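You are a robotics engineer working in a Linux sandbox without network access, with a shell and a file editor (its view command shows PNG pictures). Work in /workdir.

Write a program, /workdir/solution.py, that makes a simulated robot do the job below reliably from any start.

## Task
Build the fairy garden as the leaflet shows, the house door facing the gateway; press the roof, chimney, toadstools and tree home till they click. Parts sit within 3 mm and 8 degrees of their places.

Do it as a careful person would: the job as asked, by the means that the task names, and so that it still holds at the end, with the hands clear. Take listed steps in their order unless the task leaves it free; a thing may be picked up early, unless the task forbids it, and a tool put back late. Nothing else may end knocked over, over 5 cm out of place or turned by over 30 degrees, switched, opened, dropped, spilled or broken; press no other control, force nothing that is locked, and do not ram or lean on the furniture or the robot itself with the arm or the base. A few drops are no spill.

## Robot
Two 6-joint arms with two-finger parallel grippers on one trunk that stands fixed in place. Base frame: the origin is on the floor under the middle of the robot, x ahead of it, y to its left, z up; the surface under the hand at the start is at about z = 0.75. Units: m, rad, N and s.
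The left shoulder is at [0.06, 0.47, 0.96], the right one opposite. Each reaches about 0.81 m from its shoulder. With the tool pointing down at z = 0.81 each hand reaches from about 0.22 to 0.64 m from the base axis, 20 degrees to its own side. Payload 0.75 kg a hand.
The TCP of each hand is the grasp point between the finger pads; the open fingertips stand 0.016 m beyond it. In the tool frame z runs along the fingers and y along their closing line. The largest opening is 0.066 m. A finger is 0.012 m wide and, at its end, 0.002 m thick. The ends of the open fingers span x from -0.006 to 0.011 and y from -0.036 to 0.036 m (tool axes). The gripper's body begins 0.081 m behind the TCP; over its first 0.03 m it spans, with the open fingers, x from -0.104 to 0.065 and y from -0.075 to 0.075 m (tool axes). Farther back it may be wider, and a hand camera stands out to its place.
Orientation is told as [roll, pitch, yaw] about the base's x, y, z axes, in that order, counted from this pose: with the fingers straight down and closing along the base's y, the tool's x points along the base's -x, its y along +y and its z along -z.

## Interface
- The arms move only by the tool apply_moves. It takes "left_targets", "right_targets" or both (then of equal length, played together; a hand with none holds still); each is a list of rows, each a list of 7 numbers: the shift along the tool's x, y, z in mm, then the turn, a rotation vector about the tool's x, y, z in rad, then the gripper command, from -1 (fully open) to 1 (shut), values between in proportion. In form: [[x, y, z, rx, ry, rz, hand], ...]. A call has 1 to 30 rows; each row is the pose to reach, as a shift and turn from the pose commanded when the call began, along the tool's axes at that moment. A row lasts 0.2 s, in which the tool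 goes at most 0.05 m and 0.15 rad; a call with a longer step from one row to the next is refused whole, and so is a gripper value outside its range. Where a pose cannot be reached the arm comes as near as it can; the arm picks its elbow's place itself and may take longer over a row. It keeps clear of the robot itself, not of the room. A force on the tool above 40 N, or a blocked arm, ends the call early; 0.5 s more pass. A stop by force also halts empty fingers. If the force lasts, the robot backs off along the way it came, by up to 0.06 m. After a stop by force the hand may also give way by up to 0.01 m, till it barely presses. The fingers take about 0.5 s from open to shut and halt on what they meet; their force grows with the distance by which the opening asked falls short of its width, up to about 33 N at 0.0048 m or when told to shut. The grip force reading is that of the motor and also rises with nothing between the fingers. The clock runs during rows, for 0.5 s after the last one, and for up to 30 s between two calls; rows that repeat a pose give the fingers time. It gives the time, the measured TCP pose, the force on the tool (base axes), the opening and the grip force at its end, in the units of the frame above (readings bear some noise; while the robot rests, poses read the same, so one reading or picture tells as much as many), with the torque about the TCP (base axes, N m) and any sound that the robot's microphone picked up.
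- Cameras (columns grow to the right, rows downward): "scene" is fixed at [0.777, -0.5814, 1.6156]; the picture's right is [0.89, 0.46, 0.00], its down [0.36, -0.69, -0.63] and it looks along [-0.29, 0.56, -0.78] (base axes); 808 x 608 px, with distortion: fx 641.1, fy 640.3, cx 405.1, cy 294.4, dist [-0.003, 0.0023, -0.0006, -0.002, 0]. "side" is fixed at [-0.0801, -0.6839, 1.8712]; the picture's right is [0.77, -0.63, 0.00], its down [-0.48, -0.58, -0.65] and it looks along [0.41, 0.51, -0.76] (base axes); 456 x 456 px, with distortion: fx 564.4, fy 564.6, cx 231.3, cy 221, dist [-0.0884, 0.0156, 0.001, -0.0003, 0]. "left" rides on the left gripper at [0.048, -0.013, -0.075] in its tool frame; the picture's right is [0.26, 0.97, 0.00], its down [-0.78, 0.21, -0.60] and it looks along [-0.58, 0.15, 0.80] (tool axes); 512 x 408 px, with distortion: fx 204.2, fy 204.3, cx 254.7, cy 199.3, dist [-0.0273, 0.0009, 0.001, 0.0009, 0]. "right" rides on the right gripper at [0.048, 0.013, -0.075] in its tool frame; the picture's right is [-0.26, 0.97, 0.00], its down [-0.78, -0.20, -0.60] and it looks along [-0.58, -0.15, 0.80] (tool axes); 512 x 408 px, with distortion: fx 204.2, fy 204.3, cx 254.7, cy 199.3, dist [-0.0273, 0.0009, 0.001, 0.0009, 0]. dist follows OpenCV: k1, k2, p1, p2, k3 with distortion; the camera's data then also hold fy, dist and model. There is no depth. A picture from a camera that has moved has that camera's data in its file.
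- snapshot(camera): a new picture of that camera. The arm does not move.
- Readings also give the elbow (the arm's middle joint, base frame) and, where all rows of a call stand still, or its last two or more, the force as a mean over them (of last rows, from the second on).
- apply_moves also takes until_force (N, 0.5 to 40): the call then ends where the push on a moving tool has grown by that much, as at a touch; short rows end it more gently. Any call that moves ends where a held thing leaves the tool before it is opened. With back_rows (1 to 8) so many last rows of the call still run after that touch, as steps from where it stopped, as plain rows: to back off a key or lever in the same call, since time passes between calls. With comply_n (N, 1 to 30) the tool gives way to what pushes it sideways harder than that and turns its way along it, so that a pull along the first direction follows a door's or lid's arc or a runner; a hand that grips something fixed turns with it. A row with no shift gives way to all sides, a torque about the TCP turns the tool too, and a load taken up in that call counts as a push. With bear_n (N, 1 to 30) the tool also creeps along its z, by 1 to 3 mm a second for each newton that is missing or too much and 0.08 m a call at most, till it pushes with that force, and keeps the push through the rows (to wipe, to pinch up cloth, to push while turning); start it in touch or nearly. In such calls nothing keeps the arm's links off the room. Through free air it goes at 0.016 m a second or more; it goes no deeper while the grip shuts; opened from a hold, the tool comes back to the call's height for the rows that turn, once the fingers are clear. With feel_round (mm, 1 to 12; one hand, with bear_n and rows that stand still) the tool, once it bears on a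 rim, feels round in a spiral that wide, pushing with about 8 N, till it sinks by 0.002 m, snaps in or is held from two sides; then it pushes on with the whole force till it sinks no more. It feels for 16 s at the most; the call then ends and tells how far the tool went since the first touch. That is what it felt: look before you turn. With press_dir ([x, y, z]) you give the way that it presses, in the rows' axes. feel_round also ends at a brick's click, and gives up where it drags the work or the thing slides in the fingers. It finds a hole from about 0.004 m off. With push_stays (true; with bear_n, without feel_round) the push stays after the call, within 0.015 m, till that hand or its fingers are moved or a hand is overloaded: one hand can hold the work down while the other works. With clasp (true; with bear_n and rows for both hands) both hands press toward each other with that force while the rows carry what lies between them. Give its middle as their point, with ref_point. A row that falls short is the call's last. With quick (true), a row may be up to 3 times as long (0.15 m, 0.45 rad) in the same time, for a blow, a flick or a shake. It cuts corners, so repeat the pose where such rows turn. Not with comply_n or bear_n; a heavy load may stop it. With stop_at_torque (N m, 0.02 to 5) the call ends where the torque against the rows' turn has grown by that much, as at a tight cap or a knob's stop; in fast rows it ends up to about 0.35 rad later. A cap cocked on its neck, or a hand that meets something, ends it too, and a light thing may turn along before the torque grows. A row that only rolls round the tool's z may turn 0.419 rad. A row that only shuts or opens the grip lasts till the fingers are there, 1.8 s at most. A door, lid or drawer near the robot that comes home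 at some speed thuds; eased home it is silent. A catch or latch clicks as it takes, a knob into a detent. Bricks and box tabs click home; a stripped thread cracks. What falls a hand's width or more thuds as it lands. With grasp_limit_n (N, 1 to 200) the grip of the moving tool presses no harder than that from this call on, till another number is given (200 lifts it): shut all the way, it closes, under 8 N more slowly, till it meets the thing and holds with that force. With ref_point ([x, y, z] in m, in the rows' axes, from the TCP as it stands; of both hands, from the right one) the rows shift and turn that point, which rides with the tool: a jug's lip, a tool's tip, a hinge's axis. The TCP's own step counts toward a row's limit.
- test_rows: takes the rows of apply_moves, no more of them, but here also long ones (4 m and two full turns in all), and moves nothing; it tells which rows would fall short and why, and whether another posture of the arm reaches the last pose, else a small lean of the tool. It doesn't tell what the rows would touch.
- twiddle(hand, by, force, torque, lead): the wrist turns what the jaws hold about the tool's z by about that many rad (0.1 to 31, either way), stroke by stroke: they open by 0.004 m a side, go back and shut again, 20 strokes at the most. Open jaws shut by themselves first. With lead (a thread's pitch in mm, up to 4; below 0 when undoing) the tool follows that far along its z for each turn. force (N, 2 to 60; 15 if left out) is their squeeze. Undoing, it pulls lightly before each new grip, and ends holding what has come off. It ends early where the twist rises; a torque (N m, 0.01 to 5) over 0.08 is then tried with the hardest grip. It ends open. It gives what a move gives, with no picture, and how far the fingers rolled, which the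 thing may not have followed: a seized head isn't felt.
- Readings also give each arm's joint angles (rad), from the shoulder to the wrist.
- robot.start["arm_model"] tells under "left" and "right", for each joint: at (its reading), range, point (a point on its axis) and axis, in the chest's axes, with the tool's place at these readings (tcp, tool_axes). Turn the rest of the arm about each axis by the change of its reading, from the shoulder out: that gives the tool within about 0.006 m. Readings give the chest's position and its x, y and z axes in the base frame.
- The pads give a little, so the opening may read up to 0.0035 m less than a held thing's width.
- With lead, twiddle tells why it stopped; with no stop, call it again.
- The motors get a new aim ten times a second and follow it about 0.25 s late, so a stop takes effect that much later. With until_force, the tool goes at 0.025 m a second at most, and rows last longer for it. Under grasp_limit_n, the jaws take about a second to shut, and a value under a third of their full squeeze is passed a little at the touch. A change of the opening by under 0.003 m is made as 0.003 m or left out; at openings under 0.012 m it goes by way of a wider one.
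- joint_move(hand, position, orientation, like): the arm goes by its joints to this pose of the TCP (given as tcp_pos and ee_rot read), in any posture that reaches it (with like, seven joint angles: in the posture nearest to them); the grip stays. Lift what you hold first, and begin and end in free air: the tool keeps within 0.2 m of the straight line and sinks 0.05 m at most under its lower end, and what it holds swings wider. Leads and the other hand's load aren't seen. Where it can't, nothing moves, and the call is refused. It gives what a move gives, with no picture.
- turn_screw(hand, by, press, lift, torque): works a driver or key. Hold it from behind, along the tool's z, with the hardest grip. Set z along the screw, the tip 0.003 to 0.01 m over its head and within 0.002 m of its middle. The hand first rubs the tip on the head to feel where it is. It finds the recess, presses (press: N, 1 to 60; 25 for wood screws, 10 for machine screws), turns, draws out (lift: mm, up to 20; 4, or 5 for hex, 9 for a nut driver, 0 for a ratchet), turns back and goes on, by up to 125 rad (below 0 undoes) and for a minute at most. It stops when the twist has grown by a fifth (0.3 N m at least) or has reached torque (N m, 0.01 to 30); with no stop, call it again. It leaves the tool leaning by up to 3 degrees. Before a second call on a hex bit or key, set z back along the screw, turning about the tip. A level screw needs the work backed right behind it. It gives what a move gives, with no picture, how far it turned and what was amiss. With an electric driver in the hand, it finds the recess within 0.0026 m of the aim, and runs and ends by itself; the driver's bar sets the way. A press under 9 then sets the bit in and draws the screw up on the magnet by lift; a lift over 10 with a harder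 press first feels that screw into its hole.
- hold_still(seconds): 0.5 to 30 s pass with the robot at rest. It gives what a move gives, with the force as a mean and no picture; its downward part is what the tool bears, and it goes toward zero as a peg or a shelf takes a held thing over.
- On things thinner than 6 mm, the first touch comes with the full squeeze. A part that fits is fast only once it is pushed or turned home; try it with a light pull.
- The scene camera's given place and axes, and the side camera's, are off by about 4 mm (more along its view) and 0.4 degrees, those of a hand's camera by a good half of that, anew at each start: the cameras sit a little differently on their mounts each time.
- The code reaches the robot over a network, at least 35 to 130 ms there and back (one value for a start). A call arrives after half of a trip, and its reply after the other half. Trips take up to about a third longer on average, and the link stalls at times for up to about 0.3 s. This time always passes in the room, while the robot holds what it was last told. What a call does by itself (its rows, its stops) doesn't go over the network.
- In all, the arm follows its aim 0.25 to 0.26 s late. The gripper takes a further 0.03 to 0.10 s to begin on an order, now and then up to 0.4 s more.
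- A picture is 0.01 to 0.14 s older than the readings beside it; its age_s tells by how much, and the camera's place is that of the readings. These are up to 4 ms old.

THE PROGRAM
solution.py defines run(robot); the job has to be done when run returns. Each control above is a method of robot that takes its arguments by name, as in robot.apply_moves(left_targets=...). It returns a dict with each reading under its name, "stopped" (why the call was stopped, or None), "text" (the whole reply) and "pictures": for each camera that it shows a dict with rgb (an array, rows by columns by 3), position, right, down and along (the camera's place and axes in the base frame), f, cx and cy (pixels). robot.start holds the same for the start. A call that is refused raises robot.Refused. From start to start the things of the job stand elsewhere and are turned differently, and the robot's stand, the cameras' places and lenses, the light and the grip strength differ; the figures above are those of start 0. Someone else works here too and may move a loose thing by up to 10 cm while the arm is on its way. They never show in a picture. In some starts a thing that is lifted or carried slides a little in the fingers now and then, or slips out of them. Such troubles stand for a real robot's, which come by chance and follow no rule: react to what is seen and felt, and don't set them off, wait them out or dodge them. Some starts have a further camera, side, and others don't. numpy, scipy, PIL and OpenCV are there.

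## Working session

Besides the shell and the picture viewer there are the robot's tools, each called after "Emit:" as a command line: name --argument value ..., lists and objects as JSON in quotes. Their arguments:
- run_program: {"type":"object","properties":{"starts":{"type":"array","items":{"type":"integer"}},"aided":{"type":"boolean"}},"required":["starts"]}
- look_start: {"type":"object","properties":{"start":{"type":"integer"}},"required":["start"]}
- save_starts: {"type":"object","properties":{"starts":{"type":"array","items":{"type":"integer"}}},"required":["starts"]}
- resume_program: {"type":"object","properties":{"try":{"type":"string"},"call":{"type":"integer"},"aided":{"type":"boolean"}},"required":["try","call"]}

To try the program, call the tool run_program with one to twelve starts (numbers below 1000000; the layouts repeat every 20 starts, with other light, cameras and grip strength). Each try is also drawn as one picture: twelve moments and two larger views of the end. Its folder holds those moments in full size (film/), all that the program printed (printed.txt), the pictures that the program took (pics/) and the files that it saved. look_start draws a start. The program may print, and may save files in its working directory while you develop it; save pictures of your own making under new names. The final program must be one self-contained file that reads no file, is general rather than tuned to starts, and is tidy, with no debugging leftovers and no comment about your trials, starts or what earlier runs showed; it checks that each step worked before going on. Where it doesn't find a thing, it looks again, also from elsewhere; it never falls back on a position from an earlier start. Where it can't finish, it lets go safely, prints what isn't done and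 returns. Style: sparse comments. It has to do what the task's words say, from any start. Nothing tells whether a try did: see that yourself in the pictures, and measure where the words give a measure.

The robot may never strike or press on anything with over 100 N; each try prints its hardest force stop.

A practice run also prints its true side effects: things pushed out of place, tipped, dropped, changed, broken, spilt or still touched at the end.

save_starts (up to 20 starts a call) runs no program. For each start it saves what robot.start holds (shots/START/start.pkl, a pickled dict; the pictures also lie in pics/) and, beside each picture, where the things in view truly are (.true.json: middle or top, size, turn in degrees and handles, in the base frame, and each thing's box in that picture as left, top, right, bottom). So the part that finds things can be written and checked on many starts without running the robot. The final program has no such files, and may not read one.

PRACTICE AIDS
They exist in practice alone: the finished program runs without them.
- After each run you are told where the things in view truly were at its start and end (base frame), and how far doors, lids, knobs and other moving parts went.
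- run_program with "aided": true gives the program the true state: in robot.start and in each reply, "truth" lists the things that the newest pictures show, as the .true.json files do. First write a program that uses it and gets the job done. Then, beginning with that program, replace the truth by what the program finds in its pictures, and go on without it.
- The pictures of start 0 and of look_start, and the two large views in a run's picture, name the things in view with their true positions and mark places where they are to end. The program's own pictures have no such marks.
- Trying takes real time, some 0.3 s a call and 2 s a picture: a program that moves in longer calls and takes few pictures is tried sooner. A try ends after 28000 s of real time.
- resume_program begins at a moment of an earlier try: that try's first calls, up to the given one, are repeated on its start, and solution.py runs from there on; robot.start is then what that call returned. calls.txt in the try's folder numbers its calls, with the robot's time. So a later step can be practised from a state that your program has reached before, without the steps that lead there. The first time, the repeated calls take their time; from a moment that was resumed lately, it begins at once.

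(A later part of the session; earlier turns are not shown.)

```bash
cd /workdir; sed -n 1,300p src/j_build.py
```

```text
# ---------------------------------------------------------------- building

BAY = np.array([0.365, 0.02, TABLE])
SPOTS = box(np.arange(0.27, 0.62, 0.03), np.arange(-0.33, 0.42, 0.03), [TABLE])
EASY, PATIENCE = 5.0, 60
SEARCH = level(np.vstack([np.zeros((3, 2)), polygon(1.2, 4), polygon(2.2, 6, phase=0.5)]), 0) * MM


def lane_gap(points, start, end):
    """How near the points come to the level line from start to end."""
    way = (end - start)[:2]
    offsets = (points - start)[:, :2]
    return norm(offsets - np.outer(np.clip(offsets @ way / max(way @ way, 1e-9), 0, 1), way)).min()


class Builder(Scout):
    def __init__(self, robot):
        super().__init__(robot)
        self.moored, self.upset, self.mishaps, self.queue = None, False, 0, list(self.arms.values())

    # ------------------------------------------------------------ planning

    def spots(self, part, room, rest):
        """Poses in which the part could be laid down that way, on a few roomy spots."""
        radii = np.maximum(part.shape.radius + np.array([-0.04, -0.025, -0.01, 0.01, 0.03, 0.05]), 0)
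        rings = lathe(*product(radii, [0]), sides=16)
        taken = (room.sunk(SPOTS[:, None] + rings)[..., 2] > 0).reshape(len(SPOTS), len(radii), -1).mean(2)
        cost = taken @ (300, 300, 300, 100, 3, 2) + 3 * norm((SPOTS - BAY) * (1, 0.5, 0)) + norm(SPOTS - part.middle)
        for _ in range(7):
            spot = SPOTS[cost.argmin()]
            if cost.min() < 6:
                yield from yawed(spot, rest, np.pi / 8, part.kind.period(rest) or 0.1)
            cost[norm(SPOTS - spot) < 0.08] = np.inf

    def plan(self, part, goal, reserved=()):
        """The part's next move: to its goal or, if that is awkward, to a spot on the table from where it is easier."""
        kind, room = part.kind, self.room(part)

        def costs(pose):
            return {hand: grasp_costs(hand, kind, pose, room) for hand in HANDS}

        def best(taking, leaving):
            return min((plain_move(hand, kind, taking[hand], leaving[hand]) for hand in HANDS), key=lambda move: move.cost)

        taking = costs(part.pose)
        leaving = {hand: np.where(kind.grasps[2] < 1.5, cost, np.inf) for hand, cost in costs(goal).items()}
        move = best(taking, leaving)
        cost = np.inf if reserved else move.cost
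        log("direct", part.name, move.hand, move.cost, *(f"{hand} {taking[hand].min():.1f} {leaving[hand].min():.1f}" for hand in HANDS))  # dev
        if cost > EASY:
            spots = list(self.spots(part, self.room(part, reserved=reserved), kind.rests[0]))
            if min(each.min() for each in taking.values()) > BLOCKED:
                wedged = min((wedged_move(hand, kind, part.pose, taking[hand], room) for hand in HANDS), key=lambda move: move.cost)
                log("  wedged", wedged.hand, wedged.cost, gap(np.eye(4), wedged.slant) / MM, wedged.width, wedged.opening)  # dev
                if wedged.cost < min(each.min() for each in taking.values()):
                    cost, move, wedged.spots = 0, wedged, spots
            for pose in spots if cost else ():
                there = costs(pose)
                first = best(taking, there)
                total = first.cost + (0 if reserved else 2) + min(best(there, leaving).cost, BLOCKED / 2 if reserved else np.inf)
                if total < cost:
                    cost, move, first.spots = total, first, [pose]
            log("  via", move.hand, cost, move.cost, move.spots and move.spots[0][:3, 3] / MM)  # dev
            for hands in (HANDS, HANDS[::-1]) if not reserved else ():
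                if taking[hands[0]].min() + leaving[hands[1]].min() + 8 < cost:
                    passing = passing_move(hands, kind, taking[hands[0]], leaving[hands[1]], room)
                    log("  passing", hands[0], passing.cost, passing.meeting and passing.meeting[0][:3, 3] / MM)  # dev
                    if passing.cost + 7 < cost:
                        cost, move = passing.cost + 7, passing
        if reserved and not move.spots and move.cost < BLOCKED:
            raise Mishap(f"there is no room to lay the {part.name} down")
        return move

    def take(self, part, goal, reserved=()):
        """Finds the part, frees it if need be and picks it up; lays it down again if that is the plan."""
        if part.seat is None:
            self.search(part)
        for rakes_left in (4, 3, 2, 1, 0):
            if part.base is None and not self.study(part):
                raise Mishap(f"the {part.name} isn't where it was")
            move = self.plan(part, goal, reserved)
            if move.cost < BLOCKED or part.base or not rakes_left or not self.rake(part):
                break
        if move.cost > BLOCKED + 8 or reserved and not move.spots:
            raise Mishap(f"the {part.name} can't be gripped")
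        self.pick(part, move)
        if move.spots:
            self.put(part, move.spots)
        elif move.meeting:
            self.hand_over(part, *move.meeting)

    # ------------------------------------------------------------ taking and leaving

    def hover(self, arm, tool, width):
        """Goes to a pose short of the tool's, with the fingers as wide as there is room for."""
        room, best = self.room(), (np.inf, None, None)
        self.tried.append(tool)
        for back, up, opening in product((BACK, 0.06), (0, 0.015, 0.035), (OPEN, (OPEN + width) / 2, width)):
            pose = shifted(backed(tool, back), up * Z)
            near = np.clip(room.sunk(place(pose, skin(opening)))[:, 2].max() + 10, 0, None)
            cost = strain(solve(arm.hand, pose)) + 0.3 * near + 30 * (back + up + OPEN - opening)
            best = min(best, (cost, pose, opening), key=lambda option: option[0])
        if best[1] is None:
            raise Mishap("out of reach")
        if not self.held(self.other(arm)):
            self.park(self.other(arm))
        arm.open(best[2])
        self.travel(arm, solve(arm.hand, best[1]))

    def reach(self, arm, tool, opening):
        arm.fingers(opening)
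        arm.go(backed(tool, 0.03), step=0.012, ease=(1,))
        arm.go(backed(tool, 0.012), step=0.009, learn=1)
        arm.approach(np.eye(4), tool, tool[:3, 2])

    def aim(self, arm, part, grasp, opening):
        """Hovers short of the grasp, corrects the arm by a look at the part and gives the part's pose."""
        self.hover(arm, part.pose @ grasp, opening)
        view = self.look(arm)
        fit = self.refit(part, [view], (4, 4, 3), np.multiply(self.freedom(part), 0.6))
        if fit.score < 0.45:
            if part.base is self.rack:
                if part.missed:
                    part.lose()
                self.lost = part.missed = not part.missed
            raise Mishap(f"the {part.name} has moved")
        seen = place(fit.pose, part.shape.middle)[0]
        shift, sight = part.middle - seen, seen - view.eye
        # the apparent size tells the height less well than the arm does, save for a roof that may stand on its block
        trusted = shift[2] if part.kind is ROOF else np.clip(shift[2] / 2, -2.5 * MM, 2.5 * MM)
        arm.correct(frame(pos=shift - (shift[2] - trusted) * sight / sight[2]))
        log("  aim", fit.score, shift / MM)  # dev
        return shifted(fit.pose, shift)

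    def rake(self, part):
        """Draws a part away from what it lies against with the shut fingertips, if they get at it."""
        cost, hand, tool, way = raking(part.shape, part.pose, self.room(part))
        log("rake", hand, cost, way, (place(tool, np.array([PAD, 0, TIP]))[0] - part.middle) / MM)  # dev
        if cost > BLOCKED + 8:
            return False
        arm, grasp = self.arms[hand], inverse(part.pose) @ tool
        self.reach(arm, self.aim(arm, part, grasp, 0) @ grasp, 0)
        arm.go(shifted(arm.pose, 0.02 * way), step=0.003, learn=0)
        arm.go(shifted(arm.pose, 0.03 * Z), step=0.01)
        part.settle(shifted(part.pose, 0.012 * way))
        return True

    def grip(self, part, move, pose):
        """Shuts the fingers on the part, which is at this pose."""
        arm, tool = self.arms[move.hand], pose @ move.grasp
        flat = part.corners[:, 2].max() < TABLE + 0.009
        self.reach(arm, shifted(tool @ move.slant, -1.5 * MM * flat * Z), move.opening)
        arm.close_in(move.width)
        off = gap(np.eye(4), inverse(tool) @ arm.pose)
        arm.fingers(0)
        log("pick", part.name, arm.hand, "tilt", np.degrees(np.arccos(-tool[2, 2])), "off", off / MM, "width", arm.width / MM, move.width / MM)  # dev
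        if abs(arm.width + 1.2 * MM - move.width) > 3.5 * MM:
            self.let_go(arm, move.opening)
            raise Mishap(f"the {part.name} isn't between the fingers")
        part.base, part.askew, part.trust = arm, False, 2
        part.seat = part.gripped = inverse(move.grasp @ twisted(np.eye(4), off * (1, 0, 1, 0, 1, 0)))

    def pick(self, part, move):
        arm, support = self.arms[move.hand], part.base
        self.grip(part, move, self.aim(arm, part, move.grasp @ move.slant, move.opening))
        taken = arm.pose
        arm.go(shifted(taken, 0.025 * Z), step=0.01)
        if support and not self.stays(support, arm):
            arm.go(taken, step=0.008)
            part.settle(support.pose @ RACKED[part.name], support)
            self.let_go(arm, move.opening)
            self.lost = True
            raise Mishap(f"the {part.name} sticks in the rack")

    def hand_over(self, part, pose, move):
        giver, taker = part.base, self.arms[move.hand]
        self.travel(giver, solve(giver.hand, pose @ inverse(part.seat)))
        self.measure_grip(part, [self.look(giver)])
        if norm(gap(pose, part.pose)[3:]) > 0.25:
            raise Mishap(f"the {part.name} has turned in the fingers")
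        self.hover(taker, part.pose @ move.grasp, move.opening)
        fit = self.refit(part, [self.look(taker)], (4, 4, 4), (2, 2, 2))
        log("  meet", fit.score, fit.count, gap(part.pose, fit.pose) / MM)  # dev
        if fit.score < 0.45:
            raise Mishap(f"the {part.name} has slipped in the fingers")
        self.grip(part, move, fit.pose)
        self.let_go(giver, opening_for(giver.width + 2 * MM))
        self.park(giver)

    def stays(self, support, arm):
        fit = self.refit(support, [self.look(arm)], (4, 4, 1.5), (0.3, 0.3, 1))
        log("  stays", fit.score, fit.count, fit.surprise, gap(support.pose, fit.pose) / MM)  # dev
        return fit.score > 0.35 or fit.count < 60

    def let_go(self, arm, opening):
        arm.relax()
        arm.fingers(opening)
        arm.go(backed(arm.pose, BACK), step=0.012)

    def berth(self, part, poses, turns=None):
        """The pose among these, or their like, in which the held part is best left; and the cost of that."""
        poses = np.reshape(poses, (-1, 1, 4, 4)) @ part.kind.turns[:turns if part.kind.even else 1]
        tools = shifted(poses, 2 * MM * Z) @ inverse(part.seat)
        costs = tool_costs(part.base.hand, tools, opening_for(part.base.width), self.room())
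        return poses.reshape(-1, 4, 4)[costs.argmin()], costs.min()

    def put(self, part, spots=None):
        """Lays the held part down in one of these poses, else wherever there is room, else just as it hangs."""
        arm, room = part.base, self.room()
        hanging = resting(part.shape, DOWN @ part.seat[:3, :3])
        for poses in (spots or [], *(list(self.spots(part, room, rest)) for rest in (part.kind.rests[0], hanging))):
            pose, cost = self.berth(part, poses) if poses else (None, np.inf)
            if cost < BLOCKED + 8:
                break
        if cost == np.inf:
            raise Mishap(f"there is no room to lay the {part.name} down")
        self.park(self.other(arm))
        self.travel(arm, solve(arm.hand, shifted(pose, 0.025 * Z) @ inverse(part.seat)))
        arm.go(shifted(pose, 0.008 * Z) @ inverse(part.seat), step=0.01, learn=1)
        arm.approach(part.seat, shifted(pose, -0.003 * Z))
        log("put", part.name, gap(pose, part.pose) / MM, arm.force)  # dev
        part.settle(grounded(part.shape, part.pose))
        self.let_go(arm, opening_for(arm.width + 2 * MM))

    # ------------------------------------------------------------ the saucer

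    def mind_saucer(self):
        """Sees to it that the saucer is known and stands where both hands reach all of it."""
        for _ in range(4):
            if self.lost:
                self.empty_hands()
                self.survey()
            elif self.astray:
                self.circle_saucer()
            if self.moored is not None and norm((self.saucer.middle - self.moored)[:2]) < 0.025:
                return
            self.empty_hands()
            self.fetch_saucer()
        raise Mishap("the saucer can't be brought within reach")

    def fetch_saucer(self):
        """Pulls the saucer by its rim toward the bay, if that is worth it, after clearing its way."""
        start, best = self.saucer.pose[:3, 3], (np.inf, None, None)
        around = [thing for thing in self.known(self.saucer) if thing.base is None]
        outlines = [np.vstack([np.linspace(hull, np.roll(hull, 1, 0), 8).reshape(-1, 3) for hull in
                               [thing.corners[ConvexHull(thing.corners[:, :2]).vertices]]]) for thing in around]
        for spot in [start, *(BAY + shifts(0.075, 0.015) + 0.07 * X)]:
            blocking = [thing for thing, outline in zip(around, outlines)
                        if lane_gap(outline, start, spot) < min(0.146, lane_gap(outline, start, start) - 0.002)]
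            cost = (norm((spot - BAY) / 0.03) ** 2 + 3 * (spot is not start)
                    + sum(50 if thing.kind in (None, BLOCK) else 1.5 for thing in blocking))
            best = min(best, (cost, spot, blocking), key=lambda option: option[0])
        _, spot, blocking = best
        log("bay", start / MM, spot / MM, best[0], [thing.name for thing in blocking])  # dev
        if spot is not start:
            end = shifted(self.saucer.pose, spot - start)
            lane = [np.vstack([centre + lathe((0.145, 0.03)) for centre in (start, spot)])]
            for part in blocking:
                self.take(part, end @ frame(pos=0.03 * Z), lane)
            self.drag(end)
        self.moored, self.astray = spot, True

    def drag(self, end):
        start = self.saucer.pose
        way, (side, tilt) = unit(end[:3, 3] - start[:3, 3]), np.array(list(product((1, -1), np.arange(-0.6, 0.65, 0.1)))).T
        grasps = (inverse(start) @ pointing(start[:3, 3] + 0.1234 * way + 0.0325 * Z, heading(way) + side * np.pi / 2, tilt)
                  @ frame(pos=(-PAD, 0, 0.002 - TIP)))
        tools, room = np.array([start @ grasps, end @ grasps]), self.room(self.saucer)
        costs = np.array([tool_costs(hand, tools, 0.022, room).sum(0) + 1.5 * tilt ** 2 for hand in HANDS])
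        if costs.min() == np.inf:
            raise Mishap("the saucer is out of reach")
        hand, best = np.unravel_index(costs.argmin(), costs.shape)
        arm, grasp = self.arms[HANDS[hand]], grasps[best]
        self.hover(arm, start @ grasp, 0.022)
        self.locate(arm)
        self.reach(arm, start @ grasp, 0.022)
        arm.close_in(0.006)
        arm.fingers(0)
        log("rim", arm.hand, costs.min(), arm.width / MM, gap(start @ grasp, arm.pose) / MM)  # dev
        try:
            for _ in range(2 if 2 * MM < arm.width < 10 * MM else 0):
                pull = np.clip(norm(gap(arm.pose, end @ grasp)[:2]) / MM, 0, 10)
                arm.go(end @ grasp, step=0.015, learn=0, forces=np.outer((0.5, 1), pull * way))
                log("  dragged", gap(end @ grasp, arm.pose) / MM, arm.force, arm.width / MM)  # dev
                if norm(gap(end @ grasp, arm.pose)[:2]) < 0.015:
                    break
        finally:
            self.saucer.settle(shifted(start, gap(start @ grasp, arm.pose)[:3] * (1, 1, 0)))
            self.astray = True
            self.let_go(arm, 0.022)

    # ------------------------------------------------------------ fitting a part

    def measure_grip(self, part, views):
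        """Finds how the part sits in the fingers; gives its doubt that is left, and whether it has turned."""
        arm, part.seat = part.base, part.gripped
        axes, slack, turned = arm.pose[:3, :3], ((2, 0.7, 2), (0.7, 1.2 if part.kind.steady else 3, 0.7)), False
        if part.kind is HOUSE:
```

```bash
cd /workdir; sed -n 300,560p src/j_build.py
```

```text
        if part.kind is HOUSE:
            angle = self.door_turn(part, part.pose, views) or 0
            if abs(angle) > 0.08:
                part.gripped, turned = part.seat @ frame(about(Z, angle)), True
            part.seat, up = part.gripped, part.pose[:3, 2]
            axes, slack = np.c_[np.cross(axes[:, 1], up), axes[:, 1], up], (slack[0], (0.7, 1.2, 3))
        fit = self.refit(part, views[:1], *slack, axes)
        turned |= bool((fit.score < 0.65 or fit.surprise > 4) and self.regain(part, views))
        if part.kind in STALKS and part.ends < 0.3 and self.tell_ends(part, views):
            part.gripped, turned = part.seat, True
        return part.doubt(*slack, axes), turned

    def sight(self, part, base, seat, cameras):
        """Measures where the held part is, and gives the true pose of its seat on the base."""
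        arm, goal, views = part.base, base.pose @ seat, self.locate(*cameras)
        doubt, turned = self.measure_grip(part, views)
        found = self.triangulate(views, {part: doubt})
        pose, score = found[part]
        log("  in hand", round(score, 2), gap(part.pose, pose) @ np.kron(np.eye(2), arm.pose[:3, :3]) / MM, gap(base.pose, found[base][0])[:3] / MM)  # dev
        if score < (0.62 if part.kind.upright else 0.45):
            part.trust = 0
            raise Mishap(f"the {part.name} has slipped in the fingers")
        part.settle(pose, arm)
        if np.any(np.abs(gap(part.gripped, part.seat)) > np.repeat((3.5 * MM, 0.07), 3)):
            part.gripped = part.seat
        if turned and (norm(gap(part.pose, goal)[3:]) > 0.3 or self.berth(part, goal, 1)[1] > BLOCKED + 10):
            part.trust -= 1
            raise Mishap(f"the {part.name} has turned in the fingers")
        return found[base][0] @ seat

    def enter(self, part, base, seat, depth, cameras):
        """Tries gently for the hole, a little farther aside after each miss; gives how far the part is from home."""
        arm = part.base
        goal = self.sight(part, base, seat, cameras)
        for aside in SEARCH:
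            def over(height):
                return shifted(goal, aside + (depth + height * MM) * Z)

            for height in (22, 14):
                arm.go(over(height) @ inverse(part.seat), step=0.006, learn=1)
            arm.approach(part.seat, over(7))
            goal = self.sight(part, base, seat, cameras)
            off = gap(over(7), part.pose)
            if norm(off[:2]) > 3.5 * MM or norm(off[3:]) > 0.05 or off[2] < -4 * MM:
                log("  again", off / MM)  # dev
                continue
            arm.approach(part.seat, over(1))
            log("  at", aside[:2] / MM, gap(over(0), part.pose) / MM, report(self, part))  # dev
            for steer in (0.4, 0, 0):
                arm.creep(part.seat, over(0), -Z, STEP, steer)
            left = gap(goal, part.pose)[2]
            log("  in", gap(goal, part.pose) / MM, arm.force)  # dev
            if left < depth - 3 * MM or arm.clicks > 0:
                return left
            arm.go(shifted(arm.pose, 0.012 * Z), step=0.006)
        part.trust = 0
        raise Mishap(f"the {part.name} doesn't go in")

    def insert(self, part, base, seat, depth):
        arm, watcher = part.base, self.other(part.base)
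        goal, cost = self.berth(part, base.pose @ seat)
        if part.trust < 1 or cost > BLOCKED + 8:
            return self.put(part)
        seat, entry = inverse(base.pose) @ goal, shifted(goal, depth * Z)
        self.park(watcher)
        self.travel(arm, solve(arm.hand, shifted(entry, 0.018 * Z) @ inverse(part.seat)))
        points = place(entry, lathe((0.008, 0.003), (0.008, 0.012), (0.02, 0.003), sides=6))
        bearing = heading(points.mean(0) - arm.camera(arm.q)[:3, 3])
        cameras = [arm, watcher][:1 + self.vantage(watcher, points, 0.15, crosswise(bearing), [part, base])]
        arm.clicks = 0
        left = self.enter(part, base, seat, depth, cameras)
        part.settle(base.pose @ seat, base)
        part.checked, part.pressed = False, 0
        self.push(arm, part, range(8, 28, 3) if part.clicks else [4], max(left, 0) + 3 * MM, opening_for(arm.width + 2 * MM))
        self.check(part, cameras)

    def push(self, arm, part, forces, most, opening):
        """Presses the part down, lets go, and notes whether it has clicked."""
        try:
            with suppress(Slip):
                arm.press(forces, most)
            self.let_go(arm, opening)
        finally:
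            part.clicked = arm.clicks > 0

    def inspect(self, part, views):
        """The fitted part's true pose, and how well it shows there."""
        pose, score = self.triangulate(views, {part: part.doubt((1, 1, 2), (1.5, 1.5, 3))})[part]
        if part.kind is HOUSE:
            angle = self.door_turn(part, pose, views)
            pose, score = (pose, 0) if angle is None else (pose @ frame(about(Z, angle * (abs(angle) > 0.08))), score)
        log("  left", part.clicked, round(score, 2), gap(part.pose, pose) / MM, report(self, part))  # dev
        return pose, score

    def sits(self, part, views):
        """Whether the views show the part in its place, and its pose in them."""
        proud = 2.5 * MM if part.pressed > 1 and not part.clicked else 8 * MM
        limits = (3.5 * MM, proud, 0.15, np.inf) if part.clicks else (2.5 * MM, 2.5 * MM, 0.09, 0.05 if part.kind is HOUSE else 0.1)
        pose, score = self.inspect(part, views)
        shift, turning = place(pose, part.shape.middle)[0] - part.middle, gap(part.pose, pose)[3:]
        errors = norm(shift[:2]), shift[2], norm(turning[:2]), abs(turning[2]) * (not part.kind.round)
        return score > 0.55 and np.all(np.less(errors, limits)), pose

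    def watch(self, points, distance, bearing, without):
        """Brings the cameras to two sides of the points; gives the arms that got there."""
        cameras = []
        for arm in self.arms.values():
            dislike = crosswise(bearing) if cameras else sloping(0.75, bearing)
            cameras += [arm] * self.vantage(arm, points, distance, dislike, without)
        return cameras

    def check(self, part, cameras=()):
        """Makes sure that the part sits in its place, by more looks if need be; if not, it counts as loose again."""
        for aside in (0, -0.6, 0.7):
            if aside or not cameras:
                cameras = self.watch(part.corners[::3], 0.15, heading(part.middle - SHOULDER["left"]) + aside, [part])
            part.checked, pose = self.sits(part, self.locate(*cameras))
            if part.checked:
                return
        if not any(thing.base is part for thing in self.things):
            part.settle(pose)
            part.clicked, part.askew = False, True
        elif part.kind is HOUSE:
            self.twist(self.named["roof"], gap(pose, part.pose)[5])
        raise Mishap(f"the {part.name} doesn't sit right")

    def twist(self, roof, angle):
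        """Turns the house in its socket by the roof."""
        room, slanting = self.room(roof), 30 * (1 + ROOF.grasps[0][..., 2, 2])
        move = min((plain_move(hand, ROOF, grasp_costs(hand, ROOF, roof.pose, room), slanting) for hand in HANDS),
                   key=lambda move: move.cost)
        log("twist", np.degrees(angle), move.hand, move.cost)  # dev
        if abs(angle) > 0.04 and move.cost < BLOCKED and roof.home:
            arm = self.arms[move.hand]
            self.hover(arm, roof.pose @ move.grasp, move.opening)
            self.locate(arm)
            self.reach(arm, roof.pose @ move.grasp, move.opening)
            arm.close_in(move.width)
            arm.fingers(0)
            arm.go(roof.pose @ frame(about(Z, angle)) @ inverse(roof.pose) @ arm.pose, learn=0)
            self.let_go(arm, move.opening)

    def press_home(self, part):
        """Presses on the part's top with both fingertips."""
        corners, room = part.shape.corners, self.room(part)
        top = place(part.pose, corners[norm(corners[:, :2]) > 2.8 * MM, 2].max() * Z)[0]
        tools = pointing(top, *np.array(list(product(np.arange(24) * np.pi / 12, (-0.2, 0, 0.2)))).T) @ frame(pos=(-PAD, 0, -TIP))
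        costs = np.array([tool_costs(hand, tools, 0.012, room) + 20 * (1 + tools[:, 2, 2]) for hand in HANDS])
        if costs.min() > BLOCKED:
            raise Mishap(f"the {part.name} can't be pressed")
        hand, best = np.unravel_index(costs.argmin(), costs.shape)
        arm = self.arms[HANDS[hand]]
        self.hover(arm, tools[best], 0.007)
        seen = place(self.inspect(part, self.locate(arm))[0] @ inverse(part.pose), top)[0]
        self.reach(arm, shifted(tools[best], seen - top - MM * Z), 0.007)
        arm.clicks, part.checked, part.pressed = 0, False, part.pressed + 1
        self.push(arm, part, range(8, 29, 4), 8 * MM, 0.007)
        self.check(part, [arm])

    def install(self, part, base, seat, depth):
        for _ in range(7):
            self.mind_saucer()
            if isinstance(part.base, Arm):
                self.insert(part, base, seat, depth)
            elif part.base is not base:
                self.empty_hands()
                self.take(part, base.pose @ seat)
            elif not part.checked:
                self.check(part)
            elif not part.home:
                self.press_home(part)
            else:
                return
        raise Mishap(f"the {part.name} can't be brought home")

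    def review(self):
        """Looks the whole garden over; a part that doesn't show in its place has to be checked again."""
        self.empty_hands()
        self.mind_saucer()
        capped = [thing.base for thing in self.things if thing.checked and thing.base.kind in STALKS]
        doubted = [thing for thing in self.things if thing.checked and thing not in capped]
        for aside in (0.5, -0.5, 0):
            if doubted:
                bearing = heading(self.saucer.middle - SHOULDER["left"]) + aside
                views = self.locate(*self.watch(np.array([part.middle for part in doubted]), 0.2, bearing, doubted))
                doubted = [part for part in doubted if not self.sits(part, views)[0]]
        log("doubted", [part.name for part in doubted])  # dev
        for part in doubted:
            part.checked = False

    def empty_hands(self):
        for arm in self.arms.values():
            for part in self.held(arm):
                self.put(part)

    def recover(self):
        """Brings both hands clear after a mishap; they take turns at going first, as one may be in the other's way."""
        self.queue.reverse()
        for arm in self.queue:
            arm.relax()
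            for part in self.held(arm) if arm.width < 2 * MM else ():
                part.lose()
            if norm(arm.joints - PARKED[arm.hand]) > 0.2:
                if not self.held(arm):
                    arm.fingers(opening_for(arm.width))
                with suppress(Short):
                    arm.follow(arm.between(arm.joints, raised(arm.hand, arm.joints, 0.03), 0.4))
        for arm in self.queue:
            self.park(arm)

    def persist(self, tries, action, *arguments):
        for _ in range(tries):
            try:
                if self.upset:
                    self.recover()
                self.upset = False
                action(*arguments)
                return True
            except (Mishap, ValueError, cv2.error) as mishap:
                log("MISHAP", mishap if isinstance(mishap, Mishap) else "ERROR " + traceback.format_exc())  # dev
                self.upset, self.mishaps = True, self.mishaps + 1
                self.lost |= "force" in str(mishap) or "blocked" in str(mishap)
        return False

    def begin(self):
        for arm in self.arms.values():
            arm.swing(forward(arm.hand, PARKED[arm.hand]))

    def undone(self):
        return [name for name, *_ in STEPS if not self.named[name].home]

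    def build(self):
        for attempt in range(3 * self.persist(5, self.mind_saucer)):
            for name, _, base, seat, depth, _ in STEPS:
                if name in self.undone() and base not in self.undone() and self.mishaps < PATIENCE:
                    checkpoint(self, name)  # dev
                    self.persist(8, self.install, self.named[name], self.named[base], seat, depth * MM)
            if attempt < 2:
                checkpoint(self, "review")  # dev
                self.persist(3, self.review)
            if not self.undone():
                return

    def end(self):
        self.persist(3, self.empty_hands)
        for arm in self.arms.values():
            self.persist(3, self.park, arm)


def run(robot):
    cv2.setNumThreads(1)
    builder = Builder(robot)
    try:
        builder.persist(3, builder.begin)
        builder.build()
    finally:
        builder.end()
    undone = builder.undone()
    print("Not done: " + ", ".join(undone) if undone else "The garden is built.")
```

```bash
cd /workdir; cat src/d_kit.py src/h_job.py
```

```text
# ---------------------------------------------------------------- the gripper (mm, tool axes)

TIP, PAD, OPEN = 15 * MM, 2.5 * MM, 66 * MM
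# sections of a finger, with y counted from its pad
FINGER_CUTS = [((-3, 8.5), (0.3, 2), 15), ((-9.5, 13), (1.8, 14.5), -10), ((-21, 26), (3.6, 26), -48), ((-22, 26), (4, 29), -72)]
BODY_BOXES = [((-30, 28), (-75, 75), (-102, -72)), ((28, 63), (-24, 24), (-100, -72)), ((-116, -60), (-25, 25), (-137, -93)),
              ((-60, -30), (-20, 20), (-135, -108)), ((-32, 32), (-32, 32), (-215, -100))]
FINGER = Shape([np.vstack([box(xs, ys, [z]) for xs, ys, z in FINGER_CUTS])], plain=False, extra=[np.zeros((0, 17))])
BODY = Shape([box(*sides) for sides in BODY_BOXES])
PLATE = Shape([box((-200, 180), (-650, 650), (750, 830))]), np.eye(4)


def gripper_points():
    """Points over the gripper, the body's with some slack, and which way each moves as the fingers open."""
    finger = np.vstack([slab(*FINGER_CUTS[k:k + 2], step) for k, step in enumerate((7, 14, 22))])
    roomy = [np.add(sides, (-3, 3)) for sides in BODY_BOXES]
    body = np.vstack([slab((xs, ys, zs[0]), (xs, ys, zs[1]), 22) for xs, ys, zs in roomy])
    sides = np.repeat([0.5, -0.5, 0], [len(finger), len(finger), len(body)])
    return np.vstack([finger, finger * (1, -1, 1), body]) * MM, np.outer(sides, Y)


SKIN, SKIN_SIDE = gripper_points()


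def skin(opening):
    return SKIN + SKIN_SIDE * np.asarray(opening)[..., None, None]


# ---------------------------------------------------------------- the kit (mm; the saucer's frame is on the table)

LAWN, CHAMFER = 30, 1.5
PEG_HOLES = {"tall stalk": (42, 70), "short stalk": (82, 32), "tree": (-86, 12)}
SOCKETS = {"house": polygon(32.6, 32, (-25, 58)), "round stone": polygon(12.6, 20, (-25, 2)),
           "square stone": polygon(16.45, 4, (-22, -34), np.pi / 4), "flower pot": polygon(11.75, 20, (45, -27)),
           "three-sided stone": polygon(17.7, 3, (0, -66), np.pi / 2)}
FENCE_PLACES = [frame(about(Z, a + np.pi / 2), about(Z, a) @ X * 101 * MM) for a in np.radians([-48, -13, -138])]
GATE_PLACE = frame(pos=(2 * MM, -97 * MM, 0))


def hole_marks(centre, radius, top):
    return np.vstack([marks(polygon(radius, 12, centre), top - CHAMFER, DARK, -1, 1),
                      marks(polygon(radius + CHAMFER, 12, centre), top, DARK, 1, -1)])


def saucer_shape():
    posts = [place(pose, np.outer((-half, half), X * MM))[:, :2] / MM
             for pose, half in [*product(FENCE_PLACES, [18]), (GATE_PLACE, 25)]]
    rim = [box((120, 126), (-17, 17), [35]) @ rot for rot in about(Z, np.arange(24) * np.pi / 12)]
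    return Shape([lathe((104, 0), (126, 24), (126, LAWN - 2))], plain=False, solids=[lathe((125, LAWN)), *rim], extra=[
        *(hole_marks(centre, 3.8, LAWN) for centre in PEG_HOLES.values()),
        *(hole_marks(centre, 2.85, LAWN) for centre in np.vstack(posts)),
        *(marks(outline, LAWN - CHAMFER, DARK, -1, -0.3) for outline in SOCKETS.values()),
        marks(polygon(120, 96), LAWN, GREEN, -1, 0), marks(polygon(119.6, 96), 34.4, GREEN, 1, 0)])


def house_wall(degrees, z):
    """Points on the house's wall, counted round from the door, and the wall's normals."""
    out = about(Z, np.radians(degrees)) @ -Y
    return out * np.interp(z, (14.7, 52), (27.8, 19.8))[:, None] + np.outer(z, Z), out + 0.2 * Z


def house_shape():
    door = np.array([(-19, 15), (19, 15), (19, 37), (16, 40), (8, 41), (-8, 41), (-16, 40), (-19, 37)])
    windows = [polygon(1, 10) * (13.5, 5.5) + (side * 62.5, 34) for side in (-1, 1)]
    return Shape([lathe((32, 0), (32, 11.5), (31, 14.6), sides=32), lathe((27.8, 14.6), (19.8, 52), (18.8, 54), sides=32)],
                 [marks(polygon(3.55, 14), 54, DARK), painted(*house_wall(*door.T))[1:],
                  *(painted(*house_wall(*window.T)) for window in windows)])


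def peg(radius, length, centre=(0, 0)):
    return lathe((radius - 0.9, 0), (radius, 1.3), (radius, length), sides=12, centre=centre)


def stalk_shape(top):
    return Shape([peg(3.4, 8.5), lathe((7.4, 8.5), (7.4, top)), lathe((2.4, top), (2.4, top + 4.5), (1.6, top + 5.7), sides=12)])


def fence_shape():
    pickets = [np.vstack([box((x - 3.9, x + 3.9), (-2.25, 2.25), (7.5, 32.5)), box([x], (-2.25, 2.25), [36.3])])
               for x in (-20.4, -6.8, 6.8, 20.4)]
    return Shape([*pickets, *(box((-24.8, 24.8), (-2.9, 2.9), zs) for zs in ((7.5, 12), (25.5, 27.5))),
                  peg(2.4, 7.5, (-18, 0)), peg(2.4, 7.5, (18, 0))])


def gateway_shape():
    return Shape([box((-33.7, 33.7), (-3.9, 3.9), (58.8, 72)), peg(2.4, 8.3, (-25, 0)), peg(2.4, 8.3, (25, 0)),
                  *(box((x - 3.9, x + 3.9), (-3.5, 3.5), (8.3, 58.8)) for x in (-25, 25))])


def pinch(height, width, bites, yaw=0.0, side=0.0, tilts=range(-180, 180, 5)):
    """Grasps that close level across an upright part: tool pose, width, bite."""
    centre = frame(about(Z, np.radians(yaw)), np.array([0, side, height]) * MM)
    return [(centre @ pointing(np.zeros(3), 0, np.radians(tilt)) @ frame(pos=(-PAD, 0, bite * MM - TIP)), width * MM, bite)
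            for tilt, bite in product(tilts, bites)]


def edgewise(height, width):
    """Grasps across a flat part that get behind its middle plane, if only with a corner of the fingers."""
    return [(tool, width, bite) for tool, width, bite in pinch(height, width, (-2.5, 0, 2), 90)
            if bite * abs(tool[1, 2]) + 5.75 * abs(tool[2, 2]) > 1.2]


def outstretched(height, width):
    """Grasps by the very tips, for a part at the end of the arm's reach."""
    return [(tool, width, bite - 20) for tool, width, bite in pinch(height, width, (-4, -1), tilts=(-55, -50, -45, 45, 50, 55))]


def lengthwise(length, bite):
    return [(frame(about(X, side * np.pi / 2), Z * length * MM / 2) @ tool, width, bite - 20)
            for side in (-1, 1) for tool, width, _ in pinch(0, length, [bite], tilts=[0])]


def round_about(height, width, bite):
    """Grasps from all sides of a ball."""
    return [(frame(about(X, np.radians(slope)), Z * height * MM) @ tool, width * MM, bite - 20)
            for slope in (-50, -35, 0, 35, 50) for tool, _, _ in pinch(0, width, [bite], tilts=range(0, 360, 15))]


def tipped(tilt, spin=0):
    return about(X, np.radians(tilt)) @ about(Z, np.radians(spin))


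def resting(shape, rot):
    return frame(rot, -np.r_[(rot @ shape.middle)[:2], (shape.corners @ rot[2]).min()])


# colours as seen beside the table: log brightness, log red to green, log blue to green
GREY, BLUE, ROSE, CREAM, WHITE = (0.01, -0.1, 0.18), (-0.01, -0.3, 0.36), (0.1, 0.14, 0.21), (0.2, -0.06, 0.06), (0.03, -0.14, 0.24)
RED, ORANGE, BRICK, BROWN, WOOD = (-0.5, 0.73, 0.08), (-0.15, 0.2, -0.33), (-0.35, 0.39, -0.42), (-0.7, 0.25, -0.15), (-0.15, 0.17, -0.3)
GLOSSY_WOOD, BEIGE, GRASS = (0, 0.11, -0.16), (-0.2, 0.02, -0.18), (-0.4, -0.4, -0.39)
PINK, TEAL, YELLOW, LEAF = (-0.3, 0.4, 0.5), (-0.9, -0.6, 0.3), (-0.3, 0.1, -0.8), (-0.9, -0.25, -0.3)


class Kind:
    """A sort of part. Its grasps repeat turns times round its axis; if even, those turns leave it the same."""

    def __init__(self, shape, colours, rests, grasps=(), turns=24, even=True, steepest=180):
        self.shape, self.colours, self.even, self.steepest = shape, np.array(colours), even, steepest
        self.rests = [resting(shape, tipped(*np.atleast_1d(rest))) for rest in rests]
        self.turns = frame(about(Z, np.arange(turns) * 2 * np.pi / turns))
        self.round, self.offered = even and turns > 4, grasps
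        self.upright = rests[0] == 0
        self.steady = self.upright and np.ptp(shape.corners[shape.corners[:, 2] == 0, 0]) > 0.015

    def period(self, pose):
        """The turn about the vertical after which the part looks the same; 0 if it always does."""
        if abs(pose[2, 2]) < 0.99 or not self.even:
            return 2 * np.pi
        return 0 if self.round else 2 * np.pi / len(self.turns)

    @cached_property
    def postures(self):
        """Ways in which the part may lie when it leans on something."""
        spins = [0] if self.round else np.arange(0, 360 / len(self.turns) if self.even else 180, 45)
        return [resting(self.shape, tipped(tilt, spin)) for tilt, spin in product(range(0, self.steepest + 1, 18), spins)]

    @cached_property
    def grasps(self):
        """Tool poses (turn, variant), widths, and costs; none that would press another spot of the part."""
        def fits(tool, width, _):
            points = place(tool, skin(width + 4 * MM))
            return np.all(self.shape.depth(points[norm(points - self.shape.middle) < self.shape.radius]) < 0)

        tools, widths, bites = map(np.array, zip(*(grasp for grasp in self.offered if fits(*grasp))))
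        return self.turns[:, None] @ tools, widths, 0.08 * (bites.max() - bites)


def stone(outline, colour, spin, grasps, turns):
    shape = Shape([np.vstack([level(outline, 0), level(outline, 16), level(outline * 0.92, 17)])])
    return Kind(shape, [colour], [0, (90, spin)], grasps, turns, steepest=90)


def rack_shape(*standing):
    holes = [marks(polygon(radius, 12, (x, -45)), 20, DARK) for x, radius in ((-95, 2.9), (-45, 3.8), (5, 3.8), (75, 3.8))]
    return Shape([box((-115, 115), (-85, 85), (0, 20)), *(piece / MM for piece in standing)], holes)


SAUCER = saucer_shape()
ROUND_STONE = stone(polygon(12, 24), GREY, 0, pinch(13, 24, (2, 4)) + outstretched(10, 24), 24)
SQUARE_STONE = stone(polygon(15.5, 4, phase=np.pi / 4), BLUE, 0, pinch(13, 22, (2, 4)) + outstretched(11, 22), 4)
THREE_STONE = stone(polygon(16.4, 3, phase=np.pi / 2), ROSE, 0,
                    pinch(13, 24.6, (2, 4), 0, 4.1) + pinch(13, 24.6, (2, 4), 180, 4.1), 3)
HOUSE = Kind(house_shape(), [CREAM, WHITE, TEAL, BEIGE], [0], pinch(40, 46, (6,)), 36, even=False)
ROOF = Kind(Shape([peg(3.4, 7), lathe((28.7, 7), (29, 15.6), (8, 36.7), sides=28)], [marks(polygon(3, 12), 36.7, DARK)]),
            [RED], [0, 15], pinch(11.5, 58, (4, 6)))
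CHIMNEY = Kind(Shape([peg(2.4, 7.8), lathe((5.9, 7.8), (5.9, 21.7)), lathe((7.4, 21.7), (7.4, 26.7))]),
               [BRICK], [84, 180], pinch(24, 14.8, (3, 5)) + lengthwise(26.7, 4))
TALL_STALK, SHORT_STALK = (
    Kind(stalk_shape(top), [CREAM], [90], pinch(top - 8, 14.8, (3, 5)) + pinch(top * 0.6, 14.8, (3, 5)) + lengthwise(top + 5.7, 4.5))
    for top in (48.8, 30.8))
STALKS = TALL_STALK, SHORT_STALK
RED_CAP = Kind(Shape([lathe((19.8, 0), (20, 7), (17, 13.2), (10.7, 17.6), (3, 20), sides=24)]),
               [RED], [0, 180], pinch(4, 40, (2, 3)) + outstretched(4, 40))
ORANGE_CAP = Kind(Shape([lathe((14.8, 0), (14.8, 6.8), (12.3, 11), (8.1, 14.8), (2.3, 16.2))]),
                  [ORANGE], [0, 180], pinch(4, 29.6, (2, 3)) + outstretched(4, 29.6))
POT = Kind(Shape([lathe((9.2, 0), (14.5, 20.8)), lathe((16, 20.8), (15.6, 27.2))]),
           [TEAL, YELLOW, LEAF], [0, 72], pinch(24, 32, (5, 8)) + outstretched(22, 32))
TREE = Kind(Shape([peg(3.4, 8.5), lathe((6.4, 8.5), (5.7, 57)),
                   lathe(*((18.8 * np.sin(a), 73.2 - 18.2 * np.cos(a)) for a in np.linspace(0.3, np.pi - 0.3, 7)), sides=14)]),
            [PINK, BROWN], [80, 94], [grasp for height in (24, 32, 40) for grasp in pinch(height, 12, (4, 6))]
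            + round_about(73.2, 37.6, 3))
FENCE = Kind(fence_shape(), [WHITE], [90], pinch(27, 5.6, (5, 8)) + edgewise(22, 48.6), 2)
GATEWAY = Kind(gateway_shape(), [BROWN], [90, -90],
               pinch(65, 7.8, (5, 8)) + edgewise(36, 57.8), 2, even=False)
BLOCK = Kind(Shape([box((-20, 20), (-20, 20), (0, 16))], [marks(polygon(3.8, 12), 16, DARK)]), [WOOD], [0], turns=4)
# under the roof, the block's corners reach as far out as the roof's rim
PEDESTAL = Shape([box((-20, 20), (-20, 20), (0, 16))], solids=[box((-24.5, 24.5), (-24.5, 24.5), [24])])
LEAFLET = Shape([np.vstack([box((0, 135), (-210, 210), [0]), box([135], (-210, 210), [265])])],
                solids=[box((x, 200), (-215, 215), [2 * x + 40]) for x in range(-5, 135, 15)])
# where the fences and the gateway stand in the rack
RACKED = {name: frame(about(Z, -np.pi / 2), np.array([x, 40, 12]) * MM)
          for name, x in (("fence 1", -85), ("fence 2", -40), ("fence 3", 5), ("gateway", 50))}
RACK = rack_shape()


def seat(x, y, z, yaw=0.0):
    return frame(about(Z, yaw), np.array([x, y, z]) * MM)


def socket(name, yaw=0.0):
    return seat(*SOCKETS[name].mean(0), LAWN - 9, yaw)


# the leaflet's steps: name, kind, what it sits on, its place there, how deep it goes in (mm), whether it clicks
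STEPS = [("round stone", ROUND_STONE, "saucer", socket("round stone"), 9, False),
         ("square stone", SQUARE_STONE, "saucer", socket("square stone"), 9, False),
         ("three-sided stone", THREE_STONE, "saucer", socket("three-sided stone"), 9, False),
         ("house", HOUSE, "saucer", socket("house", np.radians(2.5)), 9, False),
         ("roof", ROOF, "house", seat(0, 0, 47), 7, True),
         ("chimney", CHIMNEY, "roof", seat(0, 0, 29), 7.8, True),
         ("tall stalk", TALL_STALK, "saucer", seat(*PEG_HOLES["tall stalk"], LAWN - 8.5), 8.5, True),
         ("short stalk", SHORT_STALK, "saucer", seat(*PEG_HOLES["short stalk"], LAWN - 8.5), 8.5, True),
         ("red cap", RED_CAP, "tall stalk", seat(0, 0, 48.8), 5.7, True),
         ("orange cap", ORANGE_CAP, "short stalk", seat(0, 0, 30.8), 5.7, True),
         ("flower pot", POT, "saucer", socket("flower pot"), 9, False),
         ("tree", TREE, "saucer", seat(*PEG_HOLES["tree"], LAWN - 8.5), 8.5, True),
         *((f"fence {k + 1}", FENCE, "saucer", spot @ seat(0, 0, LAWN - 7.5), 7.5, False) for k, spot in enumerate(FENCE_PLACES)),
         ("gateway", GATEWAY, "saucer", GATE_PLACE @ seat(0, 0, LAWN - 8.3), 8.3, False)]


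# ---------------------------------------------------------------- both arms among the things

class Thing:
    """Its seat is its pose on its base: another thing, an arm, or None for the room."""

    def __init__(self, name, shape, kind=None, clicks=False):
        self.name, self.shape, self.kind, self.clicks = name, shape, kind, clicks
        self.base = self.seat = self.gripped = self.last = None
        self.clicked = self.checked = self.askew = self.missed = False
        self.ends, self.pressed, self.trust = 0.0, 0, 0

    @property
    def pose(self):
        return self.base.pose @ self.seat if self.base else self.seat

    @property
    def root(self):
        return self.base.root if isinstance(self.base, Thing) else self

    @property
    def home(self):
        """A part that stays silent under two hard presses and is seen right down had clicked before."""
        return self.checked and (self.clicked or not self.clicks or self.pressed > 1)

    def doubt(self, shift, turning, axes=np.eye(3)):
        """Its twists if it may be so many mm and degrees off."""
        return spread(np.multiply(shift, MM), np.radians(turning), self.pose[:3, :3] @ self.shape.middle, axes)

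    def settle(self, pose, base=None):
        self.base, self.seat = base, inverse(base.pose) @ pose if base else pose

    def lose(self):
        if self.root.seat is not None:
            self.last = self.middle
        self.settle(None)

    def away(self, pose):
        return norm(place(pose, self.shape.middle)[0] - self.middle)

    def reversed(self, pose):
        """The pose with a stalk's two ends swapped."""
        return pose @ frame(about(X, np.pi), 2 * self.shape.pieces[1].mean(0))

    @property
    def middle(self):
        return place(self.pose, self.shape.middle)[0]

    @property
    def corners(self):
        return place(self.pose, self.shape.corners)


def sloping(elevation, azimuth=None):
    """Rates lines of sight by how far they are from this slope and bearing."""
    def dislike(rays):
        aside = 0 if azimuth is None else wrap(heading(rays) - azimuth)
        return 4 * (np.arcsin(-rays[:, 2]) - elevation) ** 2 + 2 * aside ** 2
    return dislike


def crosswise(bearing):
    """Prefers low lines of sight square to the bearing."""
    return lambda rays: sloping(0.55)(rays) + 4 * np.cos(heading(rays) - bearing) ** 2


class Hands:
    def __init__(self, robot):
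        self.robot = robot
        self.arms = {hand: Arm(robot, hand) for hand in HANDS}
        self.things, self.tried = [], []

    def other(self, arm):
        return self.arms[HANDS[arm.hand == "left"]]

    def nearest(self, spot):
        return self.arms[HANDS[int(spot[1] < 0)]]

    def known(self, *without):
        return [thing for thing in self.things if thing.root.seat is not None and thing not in without]

    def others(self, *without):
        return [(thing.shape, thing.pose) for thing in self.known(*without)]

    def room(self, *without, reserved=()):
        return Room([*reserved, *(place(thing.pose, solid) for thing in self.known(*without)
                                  if not isinstance(thing.base, Arm) for solid in thing.shape.solids)], self.tried)

    def held(self, arm):
        return [thing for thing in self.things if thing.base is arm]

    def load(self, arm):
        return np.vstack([np.zeros((0, 3))] + [place(thing.seat, thing.shape.corners[::2]) for thing in self.held(arm)])

    def neighbour(self, arm):
        other = self.other(arm)
        return cKDTree(bulk(other.hand, other.joints, other.width, self.load(other)))

    def travel(self, arm, goal, most=np.inf):
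        """Goes to these joint angles, unless the way there is riskier than most."""
        if not np.all(np.isfinite(goal)):
            raise Mishap("out of reach")
        if norm(goal - arm.joints) > 0.06:
            risk, path = route(arm, goal, self.room(), self.neighbour(arm), self.load(arm))
            log("  risk", arm.hand, risk, len(path), risk > most) if risk > 1 else None  # dev
            if risk > most:
                return False
            arm.bias = np.zeros(6)
            arm.follow(path)
        return True

    def park(self, arm):
        self.travel(arm, PARKED[arm.hand])

    def look(self, arm):
        picture = self.robot.snapshot(camera=arm.hand)["pictures"][arm.hand]
        readings = solve(arm.hand, camera_pose(picture) @ inverse(arm.mount))
        view = View(picture, arm.camera(readings), arm.screens()[:2] + self.other(arm).screens() + [PLATE])
        view.arm, view.readings = arm, readings
        looked(view)  # dev
        return view

    @staticmethod
    def renew(view):
        """Brings the camera's pose in line with what is now known of its arm."""
        view.move(view.arm.camera(view.readings), riding=2)

    def vantage(self, arm, points, distance, dislike, without=()):
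        """Moves the hand's camera to where it sees the points well; dislike rates the lines of sight."""
        azimuth, tilt, lean, away = np.array(list(product(np.arange(24) * np.pi / 12, np.arange(-0.5, 1.1, 0.2),
                                                          (0.15, 0.3, 0.45, 0.7), distance * np.array([1, 1.2, 1.5, 2])))).T
        tools = pointing(np.zeros(3), azimuth, tilt)
        rays = np.einsum("nij,nj->ni", tools[:, :3, :3], np.c_[-np.sin(lean), 0 * lean, np.cos(lean)])
        eyes = points.mean(0) - rays * away[:, None]
        q = solve(arm.hand, shifted(tools, eyes - tools[:, :3, :3] @ arm.mount[:3, 3]))
        cost = (strain(q) + 3 * np.log(away / distance) + dislike(rays) + 2 * np.abs(lean - 0.33)
                + 0.15 * np.nan_to_num(norm(q - arm.joints)))
        order = np.argsort(cost)[:min(600, np.isfinite(cost).sum())]
        cloud = bulk(arm.hand, q[order], OPEN, every=5)
        clear = ((self.room().sunk(cloud)[..., 2].max(1) < -20)
                 & np.isinf(self.neighbour(arm).query(cloud, distance_upper_bound=0.04)[0].min(1)))
        screens, order = self.others(*without) + self.other(arm).screens() + [PLATE], order[clear][:80]
        cost = cost[order] + [8 * screened(eyes[k], points, screens).mean() for k in order]
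        for _ in range(4):
            if np.isfinite(cost).any():
                goal = q[order[cost.argmin()]]
                if not self.held(arm):
                    arm.open(OPEN)
                if self.travel(arm, goal, 30):
                    return True
                cost[norm(q[order] - goal) < 0.6] = np.inf
        return False

    def refit(self, thing, views, shift, turning, axes=np.eye(3), pose=None):
        """Fits a thing that may be so many mm and degrees off."""
        pose = thing.pose if pose is None else pose
        basis = spread(np.multiply(shift, MM), np.radians(turning), pose[:3, :3] @ thing.shape.middle, axes)
        fit = seek(thing.shape, pose, basis, views, self.others(thing))
        fitted(thing, views, pose, fit)  # dev
        return fit
```

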